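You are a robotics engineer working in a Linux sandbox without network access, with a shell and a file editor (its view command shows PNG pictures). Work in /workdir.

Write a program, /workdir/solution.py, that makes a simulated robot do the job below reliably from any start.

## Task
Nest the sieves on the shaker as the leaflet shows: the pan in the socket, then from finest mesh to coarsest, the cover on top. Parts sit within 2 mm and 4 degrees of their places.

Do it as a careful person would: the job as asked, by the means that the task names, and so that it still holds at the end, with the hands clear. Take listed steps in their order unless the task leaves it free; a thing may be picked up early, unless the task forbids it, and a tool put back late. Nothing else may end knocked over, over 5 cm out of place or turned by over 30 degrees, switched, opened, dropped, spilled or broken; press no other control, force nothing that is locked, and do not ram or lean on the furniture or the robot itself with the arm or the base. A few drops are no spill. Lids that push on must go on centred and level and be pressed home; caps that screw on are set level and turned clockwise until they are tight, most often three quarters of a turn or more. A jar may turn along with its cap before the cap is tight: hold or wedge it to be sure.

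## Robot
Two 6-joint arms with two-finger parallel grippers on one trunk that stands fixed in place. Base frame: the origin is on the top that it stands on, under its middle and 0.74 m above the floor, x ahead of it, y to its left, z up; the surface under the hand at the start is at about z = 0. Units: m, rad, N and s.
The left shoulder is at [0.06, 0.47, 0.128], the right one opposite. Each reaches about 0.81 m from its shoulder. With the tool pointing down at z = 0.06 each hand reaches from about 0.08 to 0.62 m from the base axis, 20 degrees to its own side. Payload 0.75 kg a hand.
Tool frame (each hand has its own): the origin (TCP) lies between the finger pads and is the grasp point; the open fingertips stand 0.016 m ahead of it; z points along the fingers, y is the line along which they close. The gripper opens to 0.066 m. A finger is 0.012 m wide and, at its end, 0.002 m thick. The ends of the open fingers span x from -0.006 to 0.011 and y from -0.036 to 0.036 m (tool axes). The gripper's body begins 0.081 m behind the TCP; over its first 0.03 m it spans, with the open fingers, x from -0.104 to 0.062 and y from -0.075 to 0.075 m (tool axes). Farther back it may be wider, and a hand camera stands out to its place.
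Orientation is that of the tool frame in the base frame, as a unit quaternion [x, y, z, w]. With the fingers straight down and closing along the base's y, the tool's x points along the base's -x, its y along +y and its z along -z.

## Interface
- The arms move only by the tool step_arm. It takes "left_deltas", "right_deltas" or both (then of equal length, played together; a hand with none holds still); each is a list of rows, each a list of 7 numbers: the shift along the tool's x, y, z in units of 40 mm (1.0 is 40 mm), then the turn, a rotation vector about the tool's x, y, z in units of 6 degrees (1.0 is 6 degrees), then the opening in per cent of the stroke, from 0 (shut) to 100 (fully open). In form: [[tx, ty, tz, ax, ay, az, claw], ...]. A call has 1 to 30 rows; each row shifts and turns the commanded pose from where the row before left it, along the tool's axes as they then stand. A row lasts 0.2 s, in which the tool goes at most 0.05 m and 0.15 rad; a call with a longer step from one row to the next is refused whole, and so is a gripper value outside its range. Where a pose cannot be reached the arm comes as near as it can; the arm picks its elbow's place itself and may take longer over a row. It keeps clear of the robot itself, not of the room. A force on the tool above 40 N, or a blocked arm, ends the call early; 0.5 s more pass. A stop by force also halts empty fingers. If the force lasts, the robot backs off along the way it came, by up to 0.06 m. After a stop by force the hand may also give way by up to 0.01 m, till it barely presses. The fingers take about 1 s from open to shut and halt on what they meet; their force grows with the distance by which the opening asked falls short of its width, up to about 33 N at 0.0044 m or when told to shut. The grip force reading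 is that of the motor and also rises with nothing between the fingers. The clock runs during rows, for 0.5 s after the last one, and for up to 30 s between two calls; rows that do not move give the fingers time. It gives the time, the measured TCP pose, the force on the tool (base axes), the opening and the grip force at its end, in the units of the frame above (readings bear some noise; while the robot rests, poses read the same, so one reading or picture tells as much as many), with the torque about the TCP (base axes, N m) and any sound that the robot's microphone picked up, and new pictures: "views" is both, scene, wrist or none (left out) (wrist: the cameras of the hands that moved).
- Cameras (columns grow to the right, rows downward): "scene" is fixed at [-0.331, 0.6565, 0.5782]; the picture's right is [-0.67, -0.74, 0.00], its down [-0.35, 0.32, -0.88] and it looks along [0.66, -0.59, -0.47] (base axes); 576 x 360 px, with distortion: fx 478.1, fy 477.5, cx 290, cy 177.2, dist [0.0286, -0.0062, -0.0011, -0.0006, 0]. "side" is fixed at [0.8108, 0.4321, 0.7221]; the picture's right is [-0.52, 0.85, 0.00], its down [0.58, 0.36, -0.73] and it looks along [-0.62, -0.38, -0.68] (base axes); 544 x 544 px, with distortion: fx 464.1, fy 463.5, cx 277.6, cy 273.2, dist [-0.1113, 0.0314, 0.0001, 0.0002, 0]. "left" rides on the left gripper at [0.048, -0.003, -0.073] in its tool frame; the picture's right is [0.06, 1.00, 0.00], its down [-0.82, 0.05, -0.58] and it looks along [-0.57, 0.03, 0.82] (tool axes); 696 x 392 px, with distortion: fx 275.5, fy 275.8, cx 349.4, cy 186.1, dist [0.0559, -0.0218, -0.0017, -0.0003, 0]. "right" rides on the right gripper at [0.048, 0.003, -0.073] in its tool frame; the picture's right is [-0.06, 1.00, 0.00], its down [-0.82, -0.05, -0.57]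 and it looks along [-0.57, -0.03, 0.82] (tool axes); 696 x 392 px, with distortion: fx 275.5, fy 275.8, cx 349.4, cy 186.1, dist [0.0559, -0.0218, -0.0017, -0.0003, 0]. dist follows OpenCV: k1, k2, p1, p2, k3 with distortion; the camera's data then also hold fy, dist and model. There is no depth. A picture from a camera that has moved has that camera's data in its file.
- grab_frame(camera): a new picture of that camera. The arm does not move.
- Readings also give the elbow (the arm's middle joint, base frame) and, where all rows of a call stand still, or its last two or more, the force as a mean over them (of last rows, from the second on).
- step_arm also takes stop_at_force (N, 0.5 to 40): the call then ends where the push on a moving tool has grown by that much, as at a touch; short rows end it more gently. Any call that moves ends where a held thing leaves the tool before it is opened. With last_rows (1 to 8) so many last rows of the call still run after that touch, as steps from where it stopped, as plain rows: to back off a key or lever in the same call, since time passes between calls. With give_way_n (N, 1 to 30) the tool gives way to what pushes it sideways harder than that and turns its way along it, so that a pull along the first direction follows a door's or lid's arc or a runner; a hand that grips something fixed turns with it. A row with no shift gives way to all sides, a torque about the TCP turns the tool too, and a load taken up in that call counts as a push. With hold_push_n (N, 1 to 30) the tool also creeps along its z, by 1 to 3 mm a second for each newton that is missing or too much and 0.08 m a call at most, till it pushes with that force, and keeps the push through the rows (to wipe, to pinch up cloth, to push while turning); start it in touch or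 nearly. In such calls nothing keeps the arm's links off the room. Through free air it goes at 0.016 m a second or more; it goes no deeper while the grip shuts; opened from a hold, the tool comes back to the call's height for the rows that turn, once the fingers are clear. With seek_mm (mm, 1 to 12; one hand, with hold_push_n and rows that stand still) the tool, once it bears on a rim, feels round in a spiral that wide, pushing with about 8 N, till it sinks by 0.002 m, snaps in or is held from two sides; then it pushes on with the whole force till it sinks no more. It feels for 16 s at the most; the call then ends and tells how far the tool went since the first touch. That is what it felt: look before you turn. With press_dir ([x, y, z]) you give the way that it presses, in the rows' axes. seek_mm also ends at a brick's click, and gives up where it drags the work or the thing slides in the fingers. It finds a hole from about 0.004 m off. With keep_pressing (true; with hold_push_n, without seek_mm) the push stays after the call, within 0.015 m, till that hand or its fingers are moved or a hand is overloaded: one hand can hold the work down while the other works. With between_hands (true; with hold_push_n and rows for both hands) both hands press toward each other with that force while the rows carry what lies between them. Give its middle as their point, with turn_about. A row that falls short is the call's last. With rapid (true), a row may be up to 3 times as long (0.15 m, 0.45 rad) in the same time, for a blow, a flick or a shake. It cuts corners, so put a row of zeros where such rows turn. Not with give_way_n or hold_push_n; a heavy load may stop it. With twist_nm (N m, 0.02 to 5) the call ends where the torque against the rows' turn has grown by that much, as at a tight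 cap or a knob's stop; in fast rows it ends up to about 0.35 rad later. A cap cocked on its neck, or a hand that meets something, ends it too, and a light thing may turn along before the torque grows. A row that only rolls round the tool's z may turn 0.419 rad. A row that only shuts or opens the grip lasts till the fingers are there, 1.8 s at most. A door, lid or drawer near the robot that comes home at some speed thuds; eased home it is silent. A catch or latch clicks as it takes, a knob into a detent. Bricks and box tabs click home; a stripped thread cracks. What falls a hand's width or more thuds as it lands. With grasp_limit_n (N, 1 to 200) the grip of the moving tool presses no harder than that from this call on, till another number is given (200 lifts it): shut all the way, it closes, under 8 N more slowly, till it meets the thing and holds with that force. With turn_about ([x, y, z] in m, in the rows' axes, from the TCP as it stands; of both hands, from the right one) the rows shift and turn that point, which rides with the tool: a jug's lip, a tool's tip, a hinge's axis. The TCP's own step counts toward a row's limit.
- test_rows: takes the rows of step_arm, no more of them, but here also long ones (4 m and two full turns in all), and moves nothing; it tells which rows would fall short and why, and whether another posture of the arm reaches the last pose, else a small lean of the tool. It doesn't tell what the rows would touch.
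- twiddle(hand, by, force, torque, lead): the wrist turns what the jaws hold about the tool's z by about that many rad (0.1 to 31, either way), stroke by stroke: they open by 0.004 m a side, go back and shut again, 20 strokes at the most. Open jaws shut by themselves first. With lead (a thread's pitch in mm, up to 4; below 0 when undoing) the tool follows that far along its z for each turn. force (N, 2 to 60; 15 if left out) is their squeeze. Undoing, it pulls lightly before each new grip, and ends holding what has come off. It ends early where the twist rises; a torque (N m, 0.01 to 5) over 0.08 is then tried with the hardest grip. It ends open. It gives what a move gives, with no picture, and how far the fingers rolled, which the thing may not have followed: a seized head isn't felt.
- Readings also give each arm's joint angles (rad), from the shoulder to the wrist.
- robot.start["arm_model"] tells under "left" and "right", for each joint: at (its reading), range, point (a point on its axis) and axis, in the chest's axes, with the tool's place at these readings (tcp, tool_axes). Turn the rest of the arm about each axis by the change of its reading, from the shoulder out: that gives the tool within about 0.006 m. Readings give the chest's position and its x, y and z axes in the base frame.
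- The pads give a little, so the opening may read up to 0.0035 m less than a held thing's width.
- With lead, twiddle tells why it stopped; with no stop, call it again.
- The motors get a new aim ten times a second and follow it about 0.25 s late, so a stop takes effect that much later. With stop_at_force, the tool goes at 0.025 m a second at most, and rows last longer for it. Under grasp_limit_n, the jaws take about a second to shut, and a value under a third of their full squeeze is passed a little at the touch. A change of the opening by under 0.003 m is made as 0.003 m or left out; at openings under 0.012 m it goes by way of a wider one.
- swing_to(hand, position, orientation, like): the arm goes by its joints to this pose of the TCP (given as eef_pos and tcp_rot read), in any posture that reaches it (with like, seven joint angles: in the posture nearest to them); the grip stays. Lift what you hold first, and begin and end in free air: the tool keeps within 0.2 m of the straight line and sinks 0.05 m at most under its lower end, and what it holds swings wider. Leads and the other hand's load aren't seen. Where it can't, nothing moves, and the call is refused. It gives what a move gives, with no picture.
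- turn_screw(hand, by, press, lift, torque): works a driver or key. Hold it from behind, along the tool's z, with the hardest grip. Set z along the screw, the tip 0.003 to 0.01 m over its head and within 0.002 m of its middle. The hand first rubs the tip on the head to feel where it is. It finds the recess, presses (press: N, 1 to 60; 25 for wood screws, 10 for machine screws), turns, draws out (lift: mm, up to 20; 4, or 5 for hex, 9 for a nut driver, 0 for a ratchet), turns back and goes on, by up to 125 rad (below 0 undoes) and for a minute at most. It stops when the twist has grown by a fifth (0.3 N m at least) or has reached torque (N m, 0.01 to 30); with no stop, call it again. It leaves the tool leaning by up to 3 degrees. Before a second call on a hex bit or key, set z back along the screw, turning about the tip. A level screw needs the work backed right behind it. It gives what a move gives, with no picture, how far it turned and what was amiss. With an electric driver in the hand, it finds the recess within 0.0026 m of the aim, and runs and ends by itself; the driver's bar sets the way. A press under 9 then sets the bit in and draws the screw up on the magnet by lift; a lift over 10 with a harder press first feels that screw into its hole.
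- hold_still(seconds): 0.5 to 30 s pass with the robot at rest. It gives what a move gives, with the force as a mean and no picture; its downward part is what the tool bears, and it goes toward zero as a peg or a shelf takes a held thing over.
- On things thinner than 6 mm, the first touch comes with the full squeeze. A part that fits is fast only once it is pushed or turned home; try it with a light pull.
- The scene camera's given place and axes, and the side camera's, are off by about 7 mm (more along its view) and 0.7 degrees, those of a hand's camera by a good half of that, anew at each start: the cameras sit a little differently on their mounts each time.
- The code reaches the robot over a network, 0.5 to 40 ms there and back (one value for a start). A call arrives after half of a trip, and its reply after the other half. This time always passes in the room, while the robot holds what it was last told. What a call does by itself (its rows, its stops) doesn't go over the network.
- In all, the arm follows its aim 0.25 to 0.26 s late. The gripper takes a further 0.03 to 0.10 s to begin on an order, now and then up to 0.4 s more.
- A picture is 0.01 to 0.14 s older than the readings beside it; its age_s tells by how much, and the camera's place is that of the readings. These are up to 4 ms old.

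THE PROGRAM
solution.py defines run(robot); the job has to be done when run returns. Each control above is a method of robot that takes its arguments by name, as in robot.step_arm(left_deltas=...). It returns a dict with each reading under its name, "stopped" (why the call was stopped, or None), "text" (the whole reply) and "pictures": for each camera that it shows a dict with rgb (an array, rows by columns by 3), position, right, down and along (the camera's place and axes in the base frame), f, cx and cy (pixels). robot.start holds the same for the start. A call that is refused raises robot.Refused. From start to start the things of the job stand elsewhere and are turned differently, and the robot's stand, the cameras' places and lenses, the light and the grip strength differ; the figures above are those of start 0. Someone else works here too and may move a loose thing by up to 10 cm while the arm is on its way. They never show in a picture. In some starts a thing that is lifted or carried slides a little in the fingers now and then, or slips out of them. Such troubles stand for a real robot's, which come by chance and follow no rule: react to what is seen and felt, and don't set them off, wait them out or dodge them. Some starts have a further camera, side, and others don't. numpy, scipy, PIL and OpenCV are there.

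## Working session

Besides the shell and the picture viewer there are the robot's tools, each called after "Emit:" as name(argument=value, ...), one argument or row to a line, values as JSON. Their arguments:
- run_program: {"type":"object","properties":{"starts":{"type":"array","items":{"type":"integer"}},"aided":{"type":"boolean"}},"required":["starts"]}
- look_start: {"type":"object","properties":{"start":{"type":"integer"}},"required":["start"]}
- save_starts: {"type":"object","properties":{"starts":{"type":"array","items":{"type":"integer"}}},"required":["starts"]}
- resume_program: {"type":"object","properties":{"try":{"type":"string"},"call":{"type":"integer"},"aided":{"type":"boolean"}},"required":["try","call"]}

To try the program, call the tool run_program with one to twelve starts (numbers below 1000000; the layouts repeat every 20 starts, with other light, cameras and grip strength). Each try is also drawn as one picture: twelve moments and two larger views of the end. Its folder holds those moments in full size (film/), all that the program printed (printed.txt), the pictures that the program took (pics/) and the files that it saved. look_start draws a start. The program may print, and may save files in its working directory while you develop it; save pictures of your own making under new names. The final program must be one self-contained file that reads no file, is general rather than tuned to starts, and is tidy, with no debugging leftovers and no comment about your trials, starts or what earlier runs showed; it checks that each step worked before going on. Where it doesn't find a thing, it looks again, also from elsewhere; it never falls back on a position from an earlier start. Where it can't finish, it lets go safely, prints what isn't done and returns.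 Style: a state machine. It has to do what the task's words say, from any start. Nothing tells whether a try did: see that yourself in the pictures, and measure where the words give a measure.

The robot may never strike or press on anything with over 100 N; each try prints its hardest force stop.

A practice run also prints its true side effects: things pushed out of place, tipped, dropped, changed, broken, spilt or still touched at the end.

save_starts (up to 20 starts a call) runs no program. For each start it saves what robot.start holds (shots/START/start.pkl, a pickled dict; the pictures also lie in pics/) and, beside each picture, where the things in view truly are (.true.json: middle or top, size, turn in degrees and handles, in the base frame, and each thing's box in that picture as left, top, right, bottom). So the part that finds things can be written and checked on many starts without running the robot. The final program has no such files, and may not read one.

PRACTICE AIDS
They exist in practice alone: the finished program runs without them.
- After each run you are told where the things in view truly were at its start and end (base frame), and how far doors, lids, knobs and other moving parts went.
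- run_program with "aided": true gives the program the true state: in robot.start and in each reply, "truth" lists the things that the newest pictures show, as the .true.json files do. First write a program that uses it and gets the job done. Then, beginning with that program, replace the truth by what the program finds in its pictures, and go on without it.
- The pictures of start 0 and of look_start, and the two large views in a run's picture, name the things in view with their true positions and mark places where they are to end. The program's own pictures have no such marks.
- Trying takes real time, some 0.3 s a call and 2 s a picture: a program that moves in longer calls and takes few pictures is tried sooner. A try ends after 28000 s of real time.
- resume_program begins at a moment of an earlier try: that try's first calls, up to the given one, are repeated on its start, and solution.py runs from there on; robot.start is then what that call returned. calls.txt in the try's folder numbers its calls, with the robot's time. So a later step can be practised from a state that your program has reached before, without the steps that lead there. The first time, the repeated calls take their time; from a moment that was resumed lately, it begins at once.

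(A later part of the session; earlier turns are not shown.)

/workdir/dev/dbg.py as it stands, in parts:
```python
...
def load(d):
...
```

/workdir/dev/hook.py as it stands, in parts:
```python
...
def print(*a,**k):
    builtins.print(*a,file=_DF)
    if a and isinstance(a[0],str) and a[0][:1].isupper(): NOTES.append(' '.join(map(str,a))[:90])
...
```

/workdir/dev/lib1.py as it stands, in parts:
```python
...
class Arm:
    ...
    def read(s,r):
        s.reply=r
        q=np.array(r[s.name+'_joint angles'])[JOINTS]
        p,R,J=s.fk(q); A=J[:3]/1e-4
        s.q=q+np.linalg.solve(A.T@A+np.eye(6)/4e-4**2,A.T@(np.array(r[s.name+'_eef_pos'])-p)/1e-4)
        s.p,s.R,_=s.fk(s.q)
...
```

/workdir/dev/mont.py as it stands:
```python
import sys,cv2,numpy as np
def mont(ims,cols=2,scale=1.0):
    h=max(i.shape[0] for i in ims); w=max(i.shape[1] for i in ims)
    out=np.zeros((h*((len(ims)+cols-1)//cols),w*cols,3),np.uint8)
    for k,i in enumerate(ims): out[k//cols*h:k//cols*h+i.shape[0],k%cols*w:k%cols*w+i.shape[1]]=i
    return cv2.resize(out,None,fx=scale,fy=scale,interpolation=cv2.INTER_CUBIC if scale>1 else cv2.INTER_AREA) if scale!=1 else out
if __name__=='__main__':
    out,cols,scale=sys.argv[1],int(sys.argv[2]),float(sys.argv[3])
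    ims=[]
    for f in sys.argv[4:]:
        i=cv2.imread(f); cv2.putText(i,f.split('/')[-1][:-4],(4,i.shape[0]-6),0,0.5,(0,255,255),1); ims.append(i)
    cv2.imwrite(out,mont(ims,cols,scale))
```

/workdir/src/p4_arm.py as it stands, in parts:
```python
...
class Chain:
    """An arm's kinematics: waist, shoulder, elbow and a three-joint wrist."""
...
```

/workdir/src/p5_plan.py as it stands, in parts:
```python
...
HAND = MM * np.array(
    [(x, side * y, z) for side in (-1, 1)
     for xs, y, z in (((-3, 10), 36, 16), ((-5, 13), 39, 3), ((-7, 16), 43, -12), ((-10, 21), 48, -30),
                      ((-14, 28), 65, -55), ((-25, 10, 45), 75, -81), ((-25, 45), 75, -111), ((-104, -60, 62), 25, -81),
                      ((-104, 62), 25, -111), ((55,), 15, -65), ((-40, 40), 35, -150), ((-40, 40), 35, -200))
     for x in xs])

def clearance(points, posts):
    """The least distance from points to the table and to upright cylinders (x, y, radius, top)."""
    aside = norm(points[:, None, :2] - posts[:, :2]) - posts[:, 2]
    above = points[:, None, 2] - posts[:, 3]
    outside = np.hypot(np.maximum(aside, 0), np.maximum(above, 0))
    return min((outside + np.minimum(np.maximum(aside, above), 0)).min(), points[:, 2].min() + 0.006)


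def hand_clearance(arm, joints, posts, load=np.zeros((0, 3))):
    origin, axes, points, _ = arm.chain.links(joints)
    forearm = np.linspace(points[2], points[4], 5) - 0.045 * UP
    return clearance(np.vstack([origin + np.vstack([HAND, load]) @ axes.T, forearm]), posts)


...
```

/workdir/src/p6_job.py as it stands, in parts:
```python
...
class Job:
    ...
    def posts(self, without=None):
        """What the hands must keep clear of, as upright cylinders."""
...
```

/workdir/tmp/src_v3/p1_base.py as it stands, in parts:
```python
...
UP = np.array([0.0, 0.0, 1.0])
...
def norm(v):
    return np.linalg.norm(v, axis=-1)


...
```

```bash
cd /workdir && cat dev/build.py dev/hook.py dev/brief.py dev/plancheck.py && python3 dev/build.py debug && python3 dev/brief.py runs/015_*
```

```text
import glob,sys,re
s=''.join(open(f).read() for f in sorted(glob.glob('/workdir/src/p[0-9]*.py')))
s=re.sub(r'\n{4,}','\n\n\n',s)
if 'debug' in sys.argv:
    st=re.findall(r'\n    def (\w+)\(self\):',s[s.index('# ---- the states'):])
    s+='\nSTATES=%r\n'%[x for x in st if x!='plan']+open('/workdir/dev/hook.py').read()
open('/workdir/solution.py','w').write(s); compile(s,'s','exec'); print(len(s.splitlines()),'lines')


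# ======== development hooks
import pickle, time, traceback, builtins
_DF=open('debug.txt','w',buffering=1); NOTES=[]
def print(*a,**k):
    builtins.print(*a,file=_DF)
    if a and isinstance(a[0],str) and a[0][:1].isupper(): NOTES.append(' '.join(map(str,a))[:90])
np.set_printoptions(precision=1, suppress=True, linewidth=200)
LOG=dict(fits=[],moves=[],truth=[]); ST=dict(n=0,state='',truth={},job=None,quiet=0)
def _short(n): return n.split()[0] if 'test' in n else n.split()[-1]
_shoot=Arm.shoot
def shoot(s):
    g=s.robot.grab_frame
    class R:
        def grab_frame(_,camera):
            r=g(camera=camera); ST['n']+=1; r['pictures'][camera]['n']=ST['n']
            ST['truth']={_short(t['name']):t for t in r.get('truth') or []}; LOG['truth'].append(ST['truth']); return r
    rb=s.robot; s.robot=R()
    try: return _shoot(s)
    finally: s.robot=rb
Arm.shoot=shoot
_vi=View.__init__
def vi(s,picture,*a): _vi(s,picture,*a); s.n=picture.get('n',0); s.meta={k:v for k,v in picture.items() if k!='rgb'}
View.__init__=vi
_mask=View.mask_fingers
def mask(s,*a): s.maskargs=a; _mask(s,*a)
View.mask_fingers=mask
_locate=locate
SH={id(v):k for k,v in list(globals().items()) if isinstance(v,Shape)}
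def locate(view,shape,guess,*a,**k):
    f=_locate(view,shape,guess,*a,**k)
    if not ST['quiet']:
        P=lambda p:(p.top,p.axis); j=ST['job']
        LOG['fits'].append(dict(n=view.n,state=ST['state'],name=NEST[min(j.level,8)],shape=SH.get(id(shape)),meta=view.meta,eye=view.eye,axes=view.axes,mask=view.maskargs,screens=[(a,P(b)) for a,b in view.screens],guess=(P(guess.pose),guess.across,guess.along,guess.tilt),fit=P(f.pose),match=f.match,shown=f.shown,arm=view.arm.name))
        print('   fit#%d pic%d %s m%.2f s%.2f d'%(len(LOG['fits'])-1,view.n,SH.get(id(shape)),f.match,f.shown),(f.pose.top-guess.pose.top)/MM,'tilt',f.pose.axis[:2]/DEG,'tool',f.pose.into(*view.tool).top/MM)
    return f
def quiet(fn):
    def w(*a,**k):
        ST['quiet']+=1
        try: return fn(*a,**k)
        finally: ST['quiet']-=1
    return w
_scan=quiet(Job.scan)
def scan(s,view,*a):
    r=_scan(s,view,*a); print('   scan pic',view.n,{n:round(float(f.match),2) for n,f in r.items()},'socket' in s.world.latest)
    LOG.setdefault('scans',[]).append(dict(n=view.n,meta=view.meta,eye=view.eye,axes=view.axes,mask=view.maskargs,level=s.level,arm=view.arm.name)); return r
Job.scan=scan
_nudge=Arm.nudge
def nudge(s,shift,*a,**k):
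    p=s.pose[0]; _nudge(s,shift,*a,**k); j=ST['job']; h=turn(UP*s.chain.heading(p)).T; ex=''
    if j.held and ST['state'] in('lower',): ex='err %s'%(h@(j.held.out_of(*s.pose).top-j.target.top)/MM)
    print('     nudge',h@shift/MM,(a[0]/DEG if a else ''),'got',h@(s.pose[0]-p)/MM,'lag',((s.chain.solve(*s.aim)-s.read)*1000).round(),ex)
Arm.nudge=nudge
_play=Arm.play
def play(s,aims):
    r0=s.read; a0=s.chain.solve(*s.aim); way=[s.chain.solve(*a) for a in aims[-3:]]
    try: _play(s,aims)
    finally: LOG['moves'].append(dict(state=ST['state'],arm=s.name,a0=a0,r0=r0,aim=s.chain.solve(*s.aim),read=s.read,way=way,n=len(aims),held=bool(ST['job'].held),off=s.offsets))
Arm.play=play
_travel=Arm.travel
def travel(s,ps):
    _travel(s,ps); print('     travel',len(ps),'to',s.chain.pose(ps[-1])[0]/MM,'short',(s.pose[0]-s.chain.pose(ps[-1])[0])/MM)
Arm.travel=travel
_record=World.record
def record(s,name,view,pose,*a,**k):
    _record(s,name,view,pose,*a,**k); x=s.sightings[-1]
    LOG.setdefault('sight',[]).append(dict(name=name,arm=x.arm.name,read=x.read,seen=(x.seen.top,x.seen.axis),track=x.track,upright=x.upright,n=view.n,state=ST['state'],level=ST['job'].level,shift=x.arm.shift))
World.record=record
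def tr(n):
    t=ST['truth'].get(n); return (np.round(np.array(t['centre'])*1000).astype(int).tolist(),t['tilt']) if t else None
def wrap(name):
    fn=getattr(Job,name)
    def w(s):
        ST['state']=name; ST['job']=s; t0=time.process_time()
        print('>',name,NEST[min(s.level,8)],s.arm and s.arm.name,'try',s.spent[s.level]); ST.setdefault('path',[]).append(name)
        r=fn(s)
        if name in('choose',) and s.grasp: print('   grasp cost %.1f lean %.0f swerve %.0f'%(s.grasp.cost,np.arctan2(-s.grasp.grip.axis[0],-s.grasp.grip.axis[2])/DEG,(s.grasp.heading-s.grasp.arm.chain.heading(s.world.sightings[-1].pose.top))/DEG),'offsets',s.arm.offsets/DEG)
        if name in('align','lower','release') and ST['truth']:
            l=s.level; print('   truth',NEST[l],tr(NEST[l]),'on',tr(NEST[l-1] if l else 'shaker'))
        if name=='gauge' and s.name in s.astray:
            T={}
            for t in LOG['truth']: T.update(t)
            tru=(np.array(T[s.name]['centre'])-T['shaker']['centre'])[:2]/MM if s.name in T and 'shaker' in T else None
            print('   gauge',s.name,s.astray[s.name][:2]/MM,'true',tru); ST.setdefault('gauges',[]).append(round(float(norm(s.astray[s.name])/MM),1))
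            LOG.setdefault('gauge',[]).append(dict(name=s.name,astray=s.astray[s.name],base=s.astray.get(s.base),true=tru,low=ST.get('low')))
        if name=='lower' and s.held: ST['low']=dict(arm=s.arm.name,err=s.held.out_of(*s.arm.pose).top-s.target.top,axis=s.held.out_of(*s.arm.pose).axis,h=s.arm.chain.heading(s.target.top),n=ST['n']); print('   final err',ST['low']['err']/MM)
        if name=='grip': print('   opening',s.arm.opening)
        return r
    w.__name__=name; setattr(Job,name,w)
for _n in STATES: wrap(_n)
_so=side_offset
def side_offset(v,socket,shape,height):
    r=_so(v,socket,shape,height); print('   side pic%d %s off %.2f m%.2f'%(v.n,v.arm.name,r[1]/MM,r[2]))
    LOG.setdefault('side',[]).append(dict(n=v.n,meta=v.meta,eye=v.eye,axes=v.axes,mask=v.maskargs,arm=v.arm.name,socket=socket,level=ST['job'].level)); return r
def run(robot):
    j=Job(robot); ST['job']=j; LOG['start']={k:({c:{a:b for a,b in p.items() if a!='rgb'} for c,p in v.items()} if k=='pictures' else v) for k,v in robot.start.items()}
    try:
        j.run()
    except Exception: traceback.print_exc(file=__import__('sys').stdout)
    finally:
        pickle.dump(LOG,open('log.pkl','wb'))
        odd=Counter(p for p in ST['path'] if p in('search','retry','inspect','withdraw','lost','set_down','recover','abandon'))
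        builtins.print('END level',j.level,'pics',ST['n'],'cpu',round(time.process_time()),dict(odd),NOTES[:8],'gauges',ST.get('gauges'))
import sys,re
for run in sys.argv[1:]:
    out=[]; lean=''
    for line in open(run+'/debug.txt'):
        m=re.search(r'grasp cost ([\d.]+) lean (\d+) swerve (-?\d+)',line)
        if m: lean=m.group(2)+'/'+m.group(3)
        if line.startswith('> '):
            _,st,name,arm=line.split()[:4]
            if st=='reach': out.append('%s:%s%s'%(name[:3],arm[0],lean))
            if st in('retry','withdraw','lost','set_down','search','inspect'): out.append(st[:3].upper())
        m=re.search(r'gauge \w+ \[(.*?)\] true (.*)',line)
        if m: out.append('(%s)'%','.join(m.group(1).split()))
    print(run.split('start')[-1],' '.join(out))
import json
exec(open('/workdir/dev/dbg.py').read())
class R: pass
for st in range(20):
    r=R(); r.start=pickle.load(open(f'shots/{st}/start.pkl','rb')); T={}
    for f in glob.glob(f'shots/{st}/pics/*.true.json'):
        d=json.load(open(f)); d=d.get('things',d) if isinstance(d,dict) else d
        if isinstance(d,dict): d=[v for v in d.values() if isinstance(v,list)][0]
        T.update(truthmap(d))
    j=Job(r); arm=j.arms[0]
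    class V: pass
    v=V(); v.arm=arm; v.read=arm.read; v.tool=arm.pose
    for n in NEST+('socket',):
        k='shaker' if n=='socket' else n
        if k in T: j.world.record(n,v,Pose(true_top(k,T[k]),UP),0)
    out=[]; sock=j.world.where('socket').top
    for l,n in enumerate(NEST):
        j.level=l
        if n in j.world.latest:
            g=j.plan()
            if g is None: out.append(n[:2]+' NONE')
            else:
                ch=g.arm.chain; q=ch.solve(*tool_for(g.grip,j.seat(),ch.heading(sock)))
                if g.cost>2.5: out.append('%s %s c%.0f l%.0f b%.2f'%(n[:2],g.arm.name[0],g.cost,np.arctan2(-g.grip.axis[0],-g.grip.axis[2])/DEG,ch.bend(q)))
        else: out.append(n[:2]+'?')
        j.world.record(n,v,j.seat(),0)
    hs=[]
    for a in j.arms:
        q=plan_side_look(a,sock,j.posts()); o,ax=a.chain.pose(q); hs.append('%.0f/%.0f'%(np.arctan2(ax[1,2],ax[0,2])/DEG,hand_clearance(a,q,j.posts())/MM))
    print(st,(sock[:2]*1000).round().astype(int),hs,' | '.join(out))
1437 lines
13 pan:r25/120 LOS SET LOS WIT SEA pan:r25/120 LOS SET INS pan:r20/120 LOS SET INS pan:r20/120 LOS SET INS pan:r25/120 LOS SET INS pan:r25/120 LOS SET INS pan:r20/120 LOS SET INS pan:r20/120 LOS SET INS pan:r20/120 LOS SET LOS WIT SEA pan:r25/120 LOS WIT SEA
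16 pan:r15/-90 WIT pan:r20/52 pur:l25/45 (0.3,-1.1) blu:r25/10 (0.3,-0.) gre:l25/87 (0.5,-0.) yel:r20/0 (-0.2,0.6) ora:l30/10 (0.2,0.1) red:r35/0 (-0.1,-0.3) bla:r20/0 (-1.3,-0.7) cov:r25/10 SET INS cov:r25/10 SET INS cov:r25/10 SET INS cov:r25/20 SET INS cov:r25/20 SET INS cov:r25/20 SET INS cov:r25/20 SET INS
20 pan:r15/0 RET RET pur:l25/35 (0.3,1.) blu:r25/50 (0.7,-0.4) gre:l30/-27 (0.3,0.3) yel:r20/0 (0.2,-0.5) ora:l35/-100 (-0.3,0.6) red:l40/4 (0.5,0.5) bla:r25/30 (-0.6,-0.5) cov:r25/0 WIT cov:r30/-50 RET RET RET (1.,2.9) cov:r30/-10 (1.2,1.4)
22 pan:r20/0 RET RET pur:l30/10 (0.6,-1.) blu:r20/0 (0.1,-0.) gre:l35/58 WIT gre:l30/13 (0.2,0.4) yel:r20/17 (0.3,0.4) ora:l40/20 SET INS ora:l40/20 SET INS ora:l40/30 SET LOS WIT SEA ora:r25/-3 (0.9,0.1) red:r25/-10 (0.2,-0.2) bla:r20/0 (0.3,0.9) cov:l50/-30 (-0.4,-0.1)
23 pan:r15/-17 pur:l35/-3 (1.,0.3) blu:r25/40 (0.7,1.) gre:l40/-50 LOS WIT SEA gre:l40/24 LOS WIT SEA
25 SEA pan:r20/0 pur:l40/10 (0.,0.2) blu:r25/28 (0.7,-0.1) gre:l45/-17 (0.7,-2.3) gre:r20/10 (0.4,-0.9) yel:r20/0 (0.6,-0.5) ora:r35/0 (0.5,1.) red:l50/-2 SET INS red:l50/58 SET INS red:l50/-2 (0.4,0.1) bla:r25/0 (0.2,0.2) cov:r30/0 (0.9,0.3)
26 pan:r15/15 pur:l20/30 (-0.2,-0.3) blu:r20/13 (-0.2,0.1) gre:l25/-74 (-0.1,0.2) yel:r15/15 (0.3,-0.2) ora:l30/20 (0.,0.5) red:l35/3 (0.6,1.2) bla:r25/20 (0.1,-0.6) cov:r30/-10 (0.,0.4)
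30 SEA pan:r25/-38 pur:l40/38 (0.3,-1.) blu:r25/0 RET (0.6,0.1) gre:l45/-20 (0.4,-0.5) yel:r20/31 (0.5,0.1) ora:r25/-20 (0.1,0.3) red:l50/-1 (0.1,-0.) bla:r25/-20 (-0.9,-0.5) cov:r30/-40 (0.5,-0.1)
31 SEA pan:r25/4 RET pur:l25/13 LOS WIT SEA pur:l25/3 (-0.7,-0.3) blu:r20/15 (0.6,0.2) gre:l30/69 (0.5,-0.) yel:r20/0 (0.2,-0.3) ora:l35/-20 RET (-0.5,-0.8) red:l40/-22 (0.5,-0.) bla:r30/-30 WIT bla:r35/30 (1.3,1.5) bla:r30/0 RET (-0.2,0.5) cov:r35/-50 (3.5,-0.5) cov:r35/0 (3.6,-1.8) cov:r35/0 (4.,-1.7) cov:r35/0 (2.6,-3.8) cov:r35/0 (1.7,-4.) cov:r35/0 (0.9,-4.6)
35 pan:r20/0 pur:l30/-22 (0.5,0.1) blu:r20/19 (0.2,0.5) gre:l35/23 (-0.4,0.1) yel:r25/5 WIT yel:r25/35 (0.3,-0.8) ora:l40/30 (-0.,0.7) red:l45/3 (-0.6,0.5) bla:r25/-20 (-0.1,-1.3) cov:r35/-50 RET (0.7,0.4)
37 pan:r20/20 pur:l30/10 (0.6,-1.) blu:r20/17 (0.3,0.3) gre:l35/33 (-0.3,-1.) yel:r20/36 (0.5,0.) ora:r30/19 (0.7,1.6) ora:r25/10 (1.7,1.4) ora:r25/0 (1.4,1.) ora:r25/0 (1.5,1.4) ora:r25/10 (1.8,1.4) ora:r25/30 (2.6,1.2) red:l45/-30 (1.7,0.1) bla:r20/0 (0.9,-0.6) SEA cov:r30/0 WIT cov:r30/-30 WIT cov:r25/20 WIT cov:l50/-30 SET INS cov:r25/0 SET INS cov:r25/0 SET INS cov:r25/0 SET INS
39 pan:r25/-105 pur:l30/10 (-0.2,-0.9) blu:r25/-10 (-0.4,0.5) gre:l35/40 (-0.2,-0.6) yel:r20/0 (0.4,0.6) ora:l40/-2 (-0.6,0.2) red:r30/0 (-0.2,0.4) bla:r25/-20 (-0.4,0.4) cov:r25/0 RET (-2.3,-1.6) cov:r25/0 (-3.,-2.8) cov:r25/10 (-2.8,-3.2) cov:r25/10 (-3.6,-2.1) cov:r25/0 (-2.9,-1.7)
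```

View /workdir/start0/pics/000_side.png

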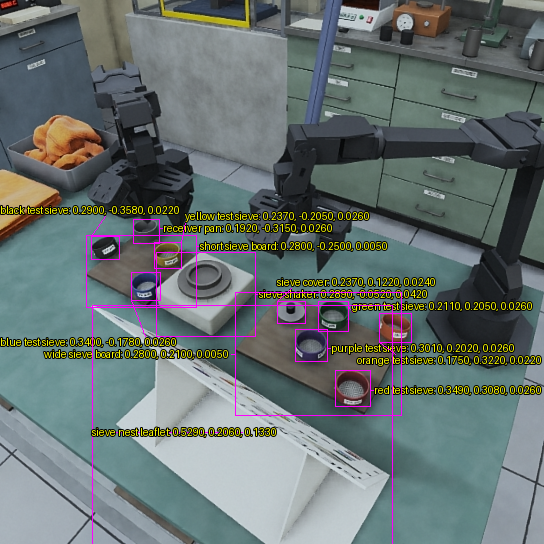

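```bash
cd /workdir && ls runs/015_start39 runs/015_start39/film && cat dev/dbg.py && cat dev/armsim.py && cat dev/ctl.py
```

```text
runs/015_start39:
calls.txt
debug.txt
film
film.png
log.pkl
pics
printed.txt
solution.py

runs/015_start39/film:
00_0s.png
01_54s.png
02_78s.png
03_116s.png
04_164s.png
05_206s.png
06_288s.png
07_360s.png
08_492s.png
09_681s.png
10_758s.png
11_846s.png
import pickle,sys,time,glob
sys.path.insert(0,'/workdir/dev')
from mont import mont
for f in sorted(glob.glob('/workdir/src/p[1-9]*.py')): exec(compile(open(f).read(),f,'exec'))
np.set_printoptions(precision=2,suppress=True,linewidth=200)
def draw(view,shape,pose,size=400,text='',half=None,im=None):
    pts,pix,nor,w,sh,_=view.trace(shape,pose.top[None],pose.axis[None],48)
    c=view.project(pose.top-pose.axis*0.008); half=half or view.scale(pose.top)*(48 if shape is not SOCKET else 65)
    k=size/2/half; M=np.array([[k,0,size/2-k*c[0]],[0,k,size/2-k*c[1]]])
    if im is None: im=cv2.warpAffine((255*(view.image[...,::-1].clip(0,255)/255)**0.75).astype(np.uint8),M,(size,size),flags=cv2.INTER_CUBIC)
    for p,a,b in zip(pix[0],w[0],sh[0]):
        if a>0 and b:
            q=M@[*p,1]; cv2.circle(im,(int(q[0]*8),int(q[1]*8)),8,(255,0,255),-1,cv2.LINE_AA,3)
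    cv2.putText(im,text,(3,size-6),0,0.45,(0,255,255),1)
    return im
def short(n): return n.split()[0] if 'test' in n else n.split()[-1]
def truthmap(T): return {short(t['name']):t for t in T or []}
def shape_of(n): return {'pan':PAN,'cover':COVER,'shaker':SOCKET}.get(n,SIEVE)
def true_top(n,t): return np.array(t['centre'])+UP*{'shaker':0.042,'cover':-0.0035}.get(n,0.0155)
def tool(l,h): return np.array(l[h+'_eef_pos']),Rotation.from_quat(l[h+'_tcp_rot']).as_matrix()
def load(d):
    L=pickle.load(open(d+'/log.pkl','rb')); sh={}
    for h in('left','right'):
        sh[h]=camera_shift([(l['pictures'][h],*tool(l,h)) for l in L if l['tag']=='start' or (l['tag']=='survey' and l['hand']==h)])
    out=[]
    for l in L[1:]:
        h=l['hand']; p,R=tool(l,h); v=View(l['pictures'][h],R@sh[h]); v.mask_fingers(p,R,l[h+'_opening']); out.append((l,v))
    return out,sh
exec(open('/workdir/dev/dbg.py').read())
START=pickle.load(open('/workdir/shots/0/start.pkl','rb'))
class Fake:
    Refused=KeyError
    def __init__(s,rng,name,q,R):
        s.start=START; s.ch=Chain(START,name); s.name=name; s.rng=rng; s.cmd=s.ch.pose(q); s.calls=0; s.track=[]
        k=rng.uniform(0.8,1.4)
        s.half=np.array([2.5,k*(8+20*R),rng.uniform(5,14),2,2.5,1.5])*1e-3; s.mid=np.array([0,-20*R+rng.normal()*4,rng.normal()*6,rng.normal()*5,-3,0])*1e-3
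        s.q=q-s.mid+s.half*rng.choice([-1,1],6); s.e=np.zeros(3); s.zero=rng.uniform(0,1,6)
    def reply(s):
        g=1.534e-3; o,R=s.ch.pose((np.round(s.q/g+s.zero)-s.zero)*g)
        return {s.name+'_eef_pos':o.round(4),s.name+'_tcp_rot':Rotation.from_matrix(R).as_quat().round(3),s.name+'_opening':0.057,s.name+'_joint angles':None,'stopped':None,'text':''}
    def step_arm(s,**k):
        s.calls+=1
        for row in list(k.values())[0]:
            o,R=s.cmd; s.cmd=o+R@np.array(row[:3])*0.04,R@turn(np.array(row[3:6])*6*DEG)
            s.e=0.6*s.e+0.8*s.rng.normal(size=3)*2.2e-3
            c=s.ch.solve(s.cmd[0],turn(s.e)@s.cmd[1])-s.mid
            s.q=np.clip(s.q,c-s.half,c+s.half); s.track.append(s.ch.pose(s.q)[0])
        return s.reply()
CASES=[('right',(0.34,-0.04,0.30),35),('right',(0.234,-0.09,0.28),25),('left',(0.29,-0.05,0.125),25),('left',(0.35,-0.09,0.175),45),('left',(0.29,-0.05,0.25),40),('right',(0.3,-0.05,0.15),20)]
def trial(seed,case,fn,lift):
    rng=np.random.default_rng(seed); name,p,lean=case; p=np.array(p); ch=Chain(START,name); h=ch.heading(p); axes=pointing(h,lean*DEG); side=1 if name=='left' else -1
    o=p+turn(UP*h)@[-0.016,0.068*side,0.031]; q=ch.solve(o,pointing(ch.heading(o),lean*DEG))
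    r=Fake(rng,name,q,norm((ch.links(q)[2][4]-ch.shoulder)[:2])); arm=Arm(r,name); arm.aim=r.cmd; arm.note(r.reply()); arm.claw=0
    fn(arm,p,axes); T=np.array(r.track)-p; inside=T[:,2]<0.007; n=r.calls; end=T[-1]
    worst=norm(T[inside,:2]).max() if inside.any() else np.nan; tilt=norm(rotvec(ch.pose(r.q)[1]@axes.T)[:2])/DEG
    r.track=[]; lift(arm); U=np.array(r.track)-p; U=np.vstack([end,U]); U=np.concatenate([np.linspace(a,b,6) for a,b in zip(U,U[1:])]); ins=U[:,2]<0.007
    return worst/MM,norm(end[:2])/MM,end[2]/MM,-T[:,2].min()/MM,tilt,n,norm(U[ins,:2]).max()/MM if ins.any() else 0,r.calls-n
def report(tag,fn,lift,N=25):
    R=np.array([[trial(s,c,fn,lift) for s in range(N)] for c in CASES]); A=R.reshape(-1,8); P=lambda i,q:np.nanpercentile(A[:,i],q)
    print('%-22s inside %.1f/%.1f/%.1f end %.2f/%.1f z %.1f..%.1f press %.1f tilt %.1f calls %.0f/%.0f | lift %.1f/%.1f calls %.0f'%(tag,P(0,50),P(0,90),P(0,99),np.sqrt((A[:,1]**2).mean()),P(1,99),P(2,2),P(2,98),P(3,98),P(4,98),P(5,50),P(5,95),P(6,50),P(6,95),P(7,50)),'worst by case',np.nanpercentile(R[:,:,0],90,1).round(1))
def current(arm,p,axes):
    arm.rise_to(p[2]+0.028); arm.nudge((p-arm.pose[0])*[1,1,0],rotvec(axes@arm.pose[1].T)); arm.square_up(axes)
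    arm.close_in(p+0.016*UP,UP,1.2*MM,6*MM)
    if arm.close_in(p+0.009*UP,UP,0.8*MM,3*MM): arm.close_in(p+1.2*MM*UP,UP,0.45*MM,3*MM,6*MM,14)
def rise(arm): arm.rise_to(arm.pose[0][2]+0.03)
if __name__=='__main__': report('current',current,rise)
__name__='x'; exec(open('/workdir/dev/armsim.py').read())
def make(frac=0.6,least=2*MM,boost=0.0,cone=0.25,tol=0.9*MM,dead=0.5,urgemax=1):
    def steer(self,goal,axis,slack,pace,give=0.02,steps=30):
        pressed=0; level=(self.pose[0]-goal)@axis; extra=np.zeros(6); urge=1
        for _ in range(steps):
            here,axes,points,hinges=self.chain.links(self.joints); q=self.joints
            drop=(here-goal)@axis; aside=goal-here+drop*axis
            if abs(drop)<tol and norm(aside)<slack: return True
            if norm(aside)<1.5*slack+cone*abs(drop):
                level=min(level,drop,key=abs); level=np.sign(level)*max(abs(level)-pace,0)
            shift=aside*(norm(aside)>dead*slack)*urge+(level-drop)*axis
            dq=self.chain.solve(here+shift,axes)-q; lever=norm(np.cross(hinges,here-points))
            k=min(1,max(least,frac*abs(drop))/max((abs(dq)*lever).max(),1e-9)); shift*=k; dq*=k
            if boost:
                extra=np.where(extra*dq>0,extra,0)
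                self.nudge(shift,start=self.chain.pose(self.chain.solve(*self.aim)+extra))
                moved=self.joints-q; extra=np.where((abs(moved)<1e-3)&(abs(dq)>1e-3),np.sign(dq)*boost,0)*[0,1,0.5,0,0,0]
            else: self.nudge(shift)
            m=self.pose[0]-here
            urge=min(urge+1,urgemax) if m@unit(aside)<0.3*norm(aside) and norm(aside)>slack else 1
        return False
    return steer
def seq(steer,high=0.028,mid=0.016):
    def fn(arm,p,axes):
        arm.rise_to(p[2]+high); arm.nudge((p-arm.pose[0])*[1,1,0],rotvec(axes@arm.pose[1].T)); arm.square_up(axes)
        steer(arm,p+mid*UP,UP,1.2*MM,6*MM)
        if steer(arm,p+0.0095*UP,UP,0.8*MM,3*MM): steer(arm,p+1.5*MM*UP,UP,0.45*MM,3*MM,6*MM,16)
    def lift(arm):
        steer(arm,arm.pose[0]+0.009*UP,UP,1*MM,2*MM,steps=20); arm.rise_to(arm.pose[0][2]+0.03)
    return fn,lift
if len(sys.argv)<2:
  for kw in [dict(),dict(frac=0.45),dict(frac=0.45,least=1.5*MM),dict(boost=0.004),dict(frac=0.45,boost=0.004),dict(frac=0.45,urgemax=2),dict(frac=0.3,least=2.5*MM),dict(frac=0.45,cone=0.12),dict(frac=0.45,dead=0)]:
    report(str(kw)[-22:],*seq(make(**kw),0.04))
```

```bash
cd /workdir && show(){ awk -v pat="$2" -v n=$3 '$0 ~ "^> align "pat {c++} c==n{print} c==n && /^> (retry|release)/{exit}' runs/015_start$1/debug.txt | cut -c1-150; }; show 22 pan 1; echo; show 35 cover 1; echo; show 30 blue 1
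```

```text
> align pan right try 1
     nudge [ 8.7 70.1  0. ] [-0.  -0.   9.1] got [ 9.9 68.   0.7] lag [ 3. 10. -8.  5. -3. -3.] 
     nudge [-0.8  2.3 -6. ]  got [ 2.5  2.4 -1.1] lag [  3.   9.  10.   4. -11.  -1.] 
     nudge [-3.4 -0.  -6. ]  got [-2.7  0.7 -6.9] lag [  2.   5.  13.   2. -14.  -1.] 
     nudge [-0.7 -0.8 -5.3]  got [-1.  -0.3 -4.4] lag [  1.   8.  11.   1. -13.  -2.] 
     nudge [ 0.   0.  -2.9]  got [-0. -0. -3.] lag [  1.   8.  11.   1. -12.  -2.] 
     nudge [ 0.   0.  -1.2]  got [-0.4  0.1 -1. ] lag [  1.  10.   9.   2. -13.  -2.] 
     nudge [ 0.8 -0.6 -1.2]  got [ 0.7 -0.1 -2.9] lag [-2.  7.  7.  5. -9. -7.] 
   fit#7 pic12 PAN m0.71 s0.76 d [-0.1 -0.1  0.2] tilt [-0.2 -0.3] tool [ 0.3 -0.5  1. ]
   fit#8 pic12 SOCKET m0.57 s0.37 d [0.6 0.2 0.1] tilt [0.1 0.1] tool [13.9 -1.1 36.9]
   truth pan ([285, -77, 107], 1) on ([286, -77, 42], 0)
> lower pan right try 1
     nudge [ 0.6 -0.7 -3. ]  got [ 0.7 -0.  -1.5] lag [ -2.   9.   9.   3. -12.  -6.] err [ 0.1  0.7 17.9]
     nudge [-0.1 -0.7 -2.1]  got [-0.1  0.4 -1.7] lag [ -5.  10.  10.   4. -14.  -9.] err [-0.   1.  16.2]
     nudge [ 0.  -1.  -1.2]  got [ 0.7 -0.5 -1.8] lag [ -6.   7.  12.   5. -13. -11.] err [ 0.7  0.5 14.4]
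     nudge [-0.7 -0.5  0. ]  got [-1.1 -0.4 -0.8] lag [ -7.   6.  10.   8. -11. -14.] err [-0.3  0.2 13.6]
     nudge [ 0.  0. -3.]  got [ 0.7 -0.2 -1.4] lag [ -7.   8.  13.   7. -13. -13.] err [ 0.4 -0.1 12.2]
     nudge [ 0.  0. -3.]  got [-0.4 -0.1 -2.7] lag [ -6.  10.  12.   7. -14. -12.] err [-0.1 -0.2  9.5]
     nudge [ 0.  0. -3.]  got [-0.3  0.6 -1.9] lag [ -7.  13.  10.   5. -13.  -8.] err [-0.3  0.4  7.6]
     nudge [ 0.  0. -3.]  got [-0.3  0.1 -0.9] lag [ -8.  18.  11.   7. -16.  -8.] err [-0.6  0.6  6.7]
     nudge [ 0.  0. -3.]  got [-0.1  0.1 -0.5] lag [ -8.  23.  12.   5. -20.  -5.] err [-0.7  0.6  6.2]
     nudge [ 0.   0.  -2.8]  got [-0.2  0.1 -0.8] lag [ -8.  29.  10.   4. -19.  -1.] err [-0.9  0.7  5.4]
     nudge [ 0.   0.  -2.3]  got [ 0.2 -0.1 -0.6] lag [ -9.  32.  11.   8. -20.  -4.] err [-0.7  0.6  4.8]
     nudge [ 0.  0. -2.]  got [ 0.1 -0.1 -0.5] lag [ -8.  35.  11.   7. -20.  -5.] err [-0.6  0.5  4.3]
     nudge [ 0.   0.  -1.7]  got [ 0.7  0.3 -0.8] lag [ -9.  37.  11.   7. -17.  -3.] err [0.2 0.8 3.5]
     nudge [ 0.   0.  -1.3]  got [ 0.  -0.1 -0. ] lag [ -9.  39.  14.   8. -22.  -6.] err [0.2 0.7 3.5]
     nudge [ 0.   0.  -1.3]  got [ 0.5  0.1 -0.7] lag [ -9.  39.  14.   6. -20.  -2.] err [0.7 0.9 2.8]
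     nudge [ 0.   0.  -1.2]  got [ 0.4 -0.  -0.4] lag [ -9.  42.  13.   7. -16.  -5.] err [1.1 0.8 2.5]
     nudge [ 0.   0.  -1.2]  got [ 0.1  0.  -0.3] lag [ -9.  44.  12.   6. -15.  -3.] err [1.2 0.9 2.2]
     nudge [ 0.   0.  -1.2]  got [ 0.3  0.1 -0.5] lag [ -9.  44.  14.   6. -17.  -3.] err [1.5 0.9 1.7]
   fit#9 pic13 PAN m0.36 s0.74 d [0.2 0.1 3.2] tilt [-5.1 -6.5] tool [-1.2 -0.6 -1.9]
   fit#10 pic13 PAN m0.64 s0.81 d [-3.4 -5.4  4.1] tilt [ -7.4 -10.1] tool [ 4.4 -0.2 -5.4]
   truth pan ([285, -78, 93], 13) on ([286, -77, 42], 0)
   final err [-2.9 -3.8  6. ]
> retry pan right try 1

> align cover right try 1
     nudge [12.1 69.2  0. ] [-1.1  0.6  7.8] got [11.4 69.1 -7.1] lag [  2.  25. -28.  -4.  14.   4.] 
     nudge [ 0.9  0.1 -6. ]  got [2.3 0.7 0. ] lag [-1. 18. -1.  1. -1.  1.] 
     nudge [-1.4 -0.6 -6. ]  got [  0.3   0.1 -10.5] lag [-1.  9. -1. -0. -0. -1.] 
     nudge [-1.7 -0.7 -4.6]  got [-0.   0.  -8.6] lag [-3. -0.  1.  1. -2. -4.] 
     nudge [-1.7 -0.7  0. ]  got [-0.7 -0.4 -4.6] lag [-4. -5. -6.  3.  4. -4.] 
   fit#80 pic92 COVER m0.77 s0.66 d [-0.  -0.1  0. ] tilt [0.6 1.6] tool [10.9 -0.2 17. ]
   fit#81 pic92 SIEVE m0.52 s0.32 d [-0.5 -0.4  0.2] tilt [0.1 0.1] tool [19.9 -0.1 28. ]
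   truth cover ([338, -54, 287], 2) on ([336, -56, 256], 0)
> lower cover right try 1
     nudge [-0.6  0.6 -1.2]  got [-0.1  0.2 -2.9] lag [ -3. -10.  -4.   3.   2.  -3.] err [ 0.4 -0.4  8.2]
     nudge [-0.4  0.4 -3. ]  got [-0.2 -0.1 -3.7] lag [ -2. -12.  -2.   3.  -1.  -3.] err [ 0.1 -0.5  4.5]
     nudge [-0.3  1.  -1.8]  got [ 0.6  0.1 -2.2] lag [  1. -15.   0.  -1.   1.   1.] err [ 0.7 -0.4  2.3]
     nudge [-1.   0.6 -1.2]  got [-0.5 -0.  -0.1] lag [  3. -14.   1.  -1.   4.   2.] err [ 0.3 -0.4  2.2]
     nudge [-0.3  0.4 -1.2]  got [-1.6  0.9  0. ] lag [ 1. -9. -1. -0.  3.  2.] err [-1.2  0.4  2.2]
     nudge [ 1.3 -0.5  0. ]  got [-0.1  0.1  0. ] lag [ 0. -5. -8.  1.  5.  1.] err [-1.3  0.5  2.2]
     nudge [ 1.3 -0.5  0. ]  got [0.1 0.1 0. ] lag [ -1.  -0. -13.   1.   6.  -1.] err [-1.2  0.6  2.2]
     nudge [ 1.3 -0.6  0. ]  got [0. 0. 0.] lag [ -3.   4. -19.   2.   8.  -2.] err [-1.2  0.6  2.2]
     nudge [ 1.3 -0.6  0. ]  got [ 0.5 -0.6  1.6] lag [ -3.  10. -22.   3.  11.  -3.] err [-0.5  0.   3.8]
     nudge [ 0.7 -0.  -1.5]  got [ 0.  -0.   0.1] lag [ -3.  11. -19.   3.   6.  -3.] err [-0.5 -0.   3.9]
     nudge [ 1.2  0.  -1.5]  got [0.3 0.1 0.2] lag [ -3.  14. -17.   3.   1.  -4.] err [-0.2  0.1  4.1]
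     nudge [ 0.4 -0.1 -1.6]  got [0.3 0.1 0.3] lag [ -4.  16. -15.   3.   1.  -5.] err [0.2 0.2 4.5]
   fit#82 pic93 COVER m0.76 s0.66 d [-0.  0. -0.] tilt [0.4 1.2] tool [10.9 -0.2 17.1]
   truth cover ([337, -54, 281], 2) on ([337, -55, 256], 0)
   final err [0.4 0.1 4.6]
> retry cover right try 1

> align blue right try 1
     nudge [ 4.4 70.1  0. ] [ 1.2 -1.7  8.5] got [ 2.5 68.3  5.4] lag [  5. -14. -10.  -8.  -3.   3.] 
     nudge [ 2.1  1.4 -6. ]  got [2.8 1.4 1.3] lag [ 5. -4. -3. -7. -4.  0.] 
     nudge [-0.8  0.  -6. ]  got [ 1.   0.5 -1.8] lag [ 3. -1.  4. -5. -3. -1.] 
     nudge [-1.8 -0.5 -6. ]  got [-1.7  0.3 -6. ] lag [-0. -3.  7. -2. -7. -5.] 
     nudge [-0.1 -0.8 -5.1]  got [-0.1 -0.2 -3.9] lag [-1.  2.  2. -3. -0. -5.] 
     nudge [ 0.   0.  -2.9]  got [-0.2  0.1 -1.2] lag [-1.  4.  6. -3. -6. -5.] 
     nudge [ 0.2 -0.7 -2.3]  got [-0.2  0.  -2. ] lag [-3.  7.  2. -3. -2. -6.] 
     nudge [ 0.4 -0.7 -1.2]  got [ 0.7 -0.9  0.3] lag [ -4.   9.   3.   0.  -2. -11.] 
     nudge [ 0.   0.  -1.3]  got [ 0.2 -0.8 -0.7] lag [-2. 10.  3. -1. -1. -5.] 
     nudge [-0.4  1.  -1.2]  got [-0.3  0.2 -0.7] lag [ 0. 10.  5. -2. -3. -3.] 
     nudge [-0.1  0.7 -1.2]  got [ 0.4 -0.  -0.9] lag [ 3. 10.  6. -6. -2.  0.] 
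   fit#25 pic31 SIEVE m0.75 s0.75 d [-0.1 -0.   0. ] tilt [-1.8 -2. ] tool [-0.5 -0.2 -1.9]
   truth blue ([347, -93, 152], 3) on ([346, -93, 112], 0)
> retry blue right try 1
```

View /workdir/runs/015_start16/film.png

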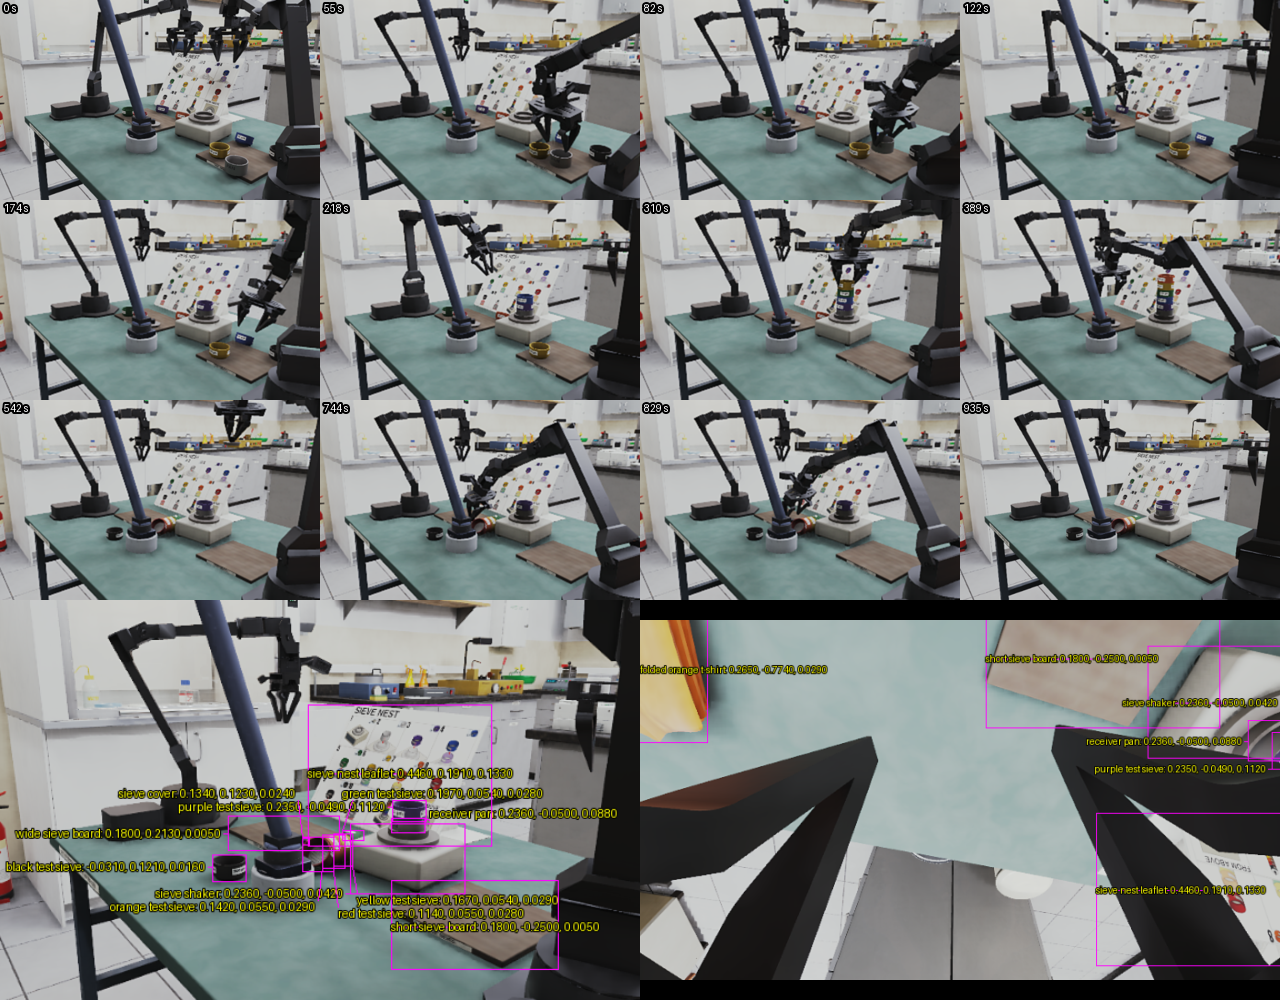

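```bash
cd /workdir && ls shots/0/pics && python3 -c "
import json,glob
d=json.load(open(sorted(glob.glob('shots/0/pics/*.true.json'))[0]))
print(json.dumps(d)[:1800])
"; cat runs/015_start16/printed.txt | cut -c1-400 | head -20
```

```text
000_left.json
000_left.png
000_left.true.json
000_right.json
000_right.png
000_right.true.json
000_scene.json
000_scene.png
000_scene.true.json
000_side.json
000_side.png
000_side.true.json
{"time_s": 0.0, "things": [{"name": "sieve shaker", "centre": [0.289, -0.052, 0.042], "size": [0.15, 0.15, 0.084], "yaw": -93.0, "tilt": 0, "foot_top_z": [0.0, 0.084], "box": [-28, -27, 193, 110]}, {"name": "receiver pan", "centre": [0.192, -0.315, 0.026], "size": [0.058, 0.058, 0.031], "yaw": -58.0, "tilt": 0, "foot_top_z": [0.01, 0.041]}, {"name": "purple test sieve", "centre": [0.301, 0.202, 0.026], "size": [0.058, 0.058, 0.031], "yaw": 176.0, "tilt": 0, "foot_top_z": [0.01, 0.041], "box": [345, 9, 412, 85]}, {"name": "blue test sieve", "centre": [0.34, -0.178, 0.026], "size": [0.058, 0.058, 0.031], "yaw": 6.0, "tilt": 0, "foot_top_z": [0.01, 0.041], "box": [-28, 51, -11, 87]}, {"name": "green test sieve", "centre": [0.211, 0.205, 0.026], "size": [0.058, 0.058, 0.031], "yaw": -144.0, "tilt": 0, "foot_top_z": [0.01, 0.041]}, {"name": "yellow test sieve", "centre": [0.237, -0.205, 0.026], "size": [0.058, 0.058, 0.031], "yaw": -90.0, "tilt": 0, "foot_top_z": [0.01, 0.041]}, {"name": "orange test sieve", "centre": [0.175, 0.322, 0.022], "size": [0.058, 0.058, 0.031], "yaw": -109.0, "tilt": 17, "foot_top_z": [-0.004, 0.047]}, {"name": "red test sieve", "centre": [0.349, 0.308, 0.026], "size": [0.058, 0.058, 0.031], "yaw": 0.0, "tilt": 0, "foot_top_z": [0.01, 0.041], "box": [440, 77, 509, 141]}, {"name": "black test sieve", "centre": [0.29, -0.358, 0.022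], "size": [0.058, 0.058, 0.031], "yaw": 42.0, "tilt": 18, "foot_top_z": [-0.005, 0.05]}, {"name": "sieve cover", "centre": [0.237, 0.122, 0.024], "size": [0.058, 0.058, 0.027], "yaw": -90.0, "tilt": 0, "foot_top_z": [0.01, 0.037], "box": [264, -26, 317, -10]}, {"name": "wide sieve board", "centre": [0.28, 0.21, 0.005], "size": [0.27, 0.18, 0.01], "yaw": -90.0, "tilt": 0, "foot_top_z": [0.0, 0.01], "box": [235, -27, 553, 12
END level 8 pics 135 cpu 86 {'withdraw': 1, 'set_down': 7, 'inspect': 7} ['Not nested: cover'] gauges [1.2, 0.3, 0.5, 0.6, 0.3, 0.3, 1.5]
```

```bash
cd /workdir && cp -r src tmp/src_v4 && python3 - <<'EOF'
import re
def sub(f,a,b):
    s=open(f).read(); assert s.count(a)==1,(f,a,s.count(a)); open(f,'w').write(s.replace(a,b))
P='src/p5_plan.py'
sub(P,'''def clearance(points, posts):
    """The least distance from points to the table and to upright cylinders (x, y, radius, top)."""
    aside = norm(points[:, None, :2] - posts[:, :2]) - posts[:, 2]
    above = points[:, None, 2] - posts[:, 3]
    outside = np.hypot(np.maximum(aside, 0), np.maximum(above, 0))
    return min((outside + np.minimum(np.maximum(aside, above), 0)).min(), points[:, 2].min() + 0.006)


def hand_clearance(arm, joints, posts, load=np.zeros((0, 3))):
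    origin, axes, points, _ = arm.chain.links(joints)
    forearm = np.linspace(points[2], points[4], 5) - 0.045 * UP
    return clearance(np.vstack([origin + np.vstack([HAND, load]) @ axes.T, forearm]), posts)
''','''LINK_RADIUS = 0.06  # of the forearm and the wrist, with an allowance for their sag


def gaps(points, posts):
    """The distance from each point to the table or the nearest upright cylinder (x, y, radius, top)."""
    aside = norm(points[:, None, :2] - posts[:, :2]) - posts[:, 2]
    above = points[:, None, 2] - posts[:, 3]
    outside = np.hypot(np.maximum(aside, 0), np.maximum(above, 0))
    return np.minimum((outside + np.minimum(np.maximum(aside, above), 0)).min(1), points[:, 2] + 0.006)


def clearance(arm, joints, posts, load=np.zeros((0, 3))):
    """How near the hand, its load and the arm from the elbow on come to anything."""
    origin, axes, points, _ = arm.chain.links(joints)
    links = np.vstack([np.linspace(points[2], points[4], 12), np.linspace(points[4], origin - 0.13 * axes[:, 2], 4)])
    return min(gaps(origin + np.vstack([HAND, load]) @ axes.T, posts).min(), gaps(links, posts).min() - LINK_RADIUS)
''')
s=open(P).read().replace('hand_clearance','clearance'); open(P,'w').write(s)
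s=open('dev/plancheck.py').read().replace('hand_clearance','clearance'); open('dev/plancheck.py','w').write(s)
EOF
python3 - <<'EOF'
exec(open('/workdir/dev/dbg.py').read())
S=pickle.load(open('/workdir/shots/0/start.pkl','rb')); c=Chain(S,'left'); print(c.points,c.tcp,c.wrist,c.limits)
EOF
cd /workdir; sed -i 's/if g.cost>2.5:/if g.cost>4 or (g.arm.side*j.world.where(n).top[1]<0):/; s/g.arm.name\[0\],g.cost/g.arm.name[0]+("X" if g.arm.side*j.world.where(n).top[1]<0 else ""),g.cost/' dev/plancheck.py; python3 dev/plancheck.py
```

```text
[[0.06 0.47 0.08]
 [0.06 0.47 0.13]
 [0.12 0.47 0.43]
 [0.12 0.47 0.63]
 [0.12 0.47 0.73]
 [0.12 0.47 0.83]] [0.12 0.47 0.93] [-0.  -0.  -0.2] [[-3.05 -1.82  0.03 -3.05 -1.83 -3.05]
 [ 3.05  1.22  3.11  3.05  2.2   3.05]]
0 [289 -52] ['-45/44', '45/85'] co rX c1 l25 b1.04
1 [301 -48] ['-45/56', '45/85'] co rX c1 l25 b0.99
2 [286 -77] ['-50/46', '45/85'] re rX c1 l25 b1.34
3 [ 293 -103] ['-50/44', '45/85'] re rX c0 l30 b1.50 | co rX c0 l25 b1.23
4 [350 -90] ['-45/85', '45/85'] re rX c0 l35 b1.42 | co rX c1 l30 b1.14
5 [350 -90] ['-45/85', '45/85'] or rX c0 l35 b1.49 | co rX c0 l30 b1.14
6 [242 -41] ['-50/34', '45/75'] co rX c0 l30 b1.20
7 [300 -40] ['-45/60', '45/85'] 
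8 [296 -52] ['-45/50', '45/85'] co rX c0 l30 b1.13
9 [284 -28] ['-45/56', '45/85'] 
10 [345 -92] ['-45/84', '45/85'] co rX c1 l30 b1.16
11 [340 -39] ['-45/85', '45/85'] co rX c2 l35 b1.08
12 [286 -41] ['-45/48', '45/85'] co rX c1 l45 b1.41
13 [279 -44] ['-45/41', '45/85'] 
14 [350 -90] ['-45/85', '45/85'] or rX c4 l20 b1.21 | re rX c1 l45 b1.59 | co rX c1 l30 b1.14
15 [335 -55] ['-45/83', '45/85'] co rX c1 l35 b1.16
16 [236 -50] ['-55/40', '45/78'] re rX c1 l35 b1.51 | co rX c0 l25 b1.14
17 [280 -82] ['-50/39', '45/85'] co rX c1 l35 b1.37
18 [246 -21] ['-45/35', '45/64'] 
19 [234 -90] ['-65/49', '45/85'] pu rX c0 l25 b1.79 | re rX c0 l30 b1.56 | co rX c0 l20 b1.20
```

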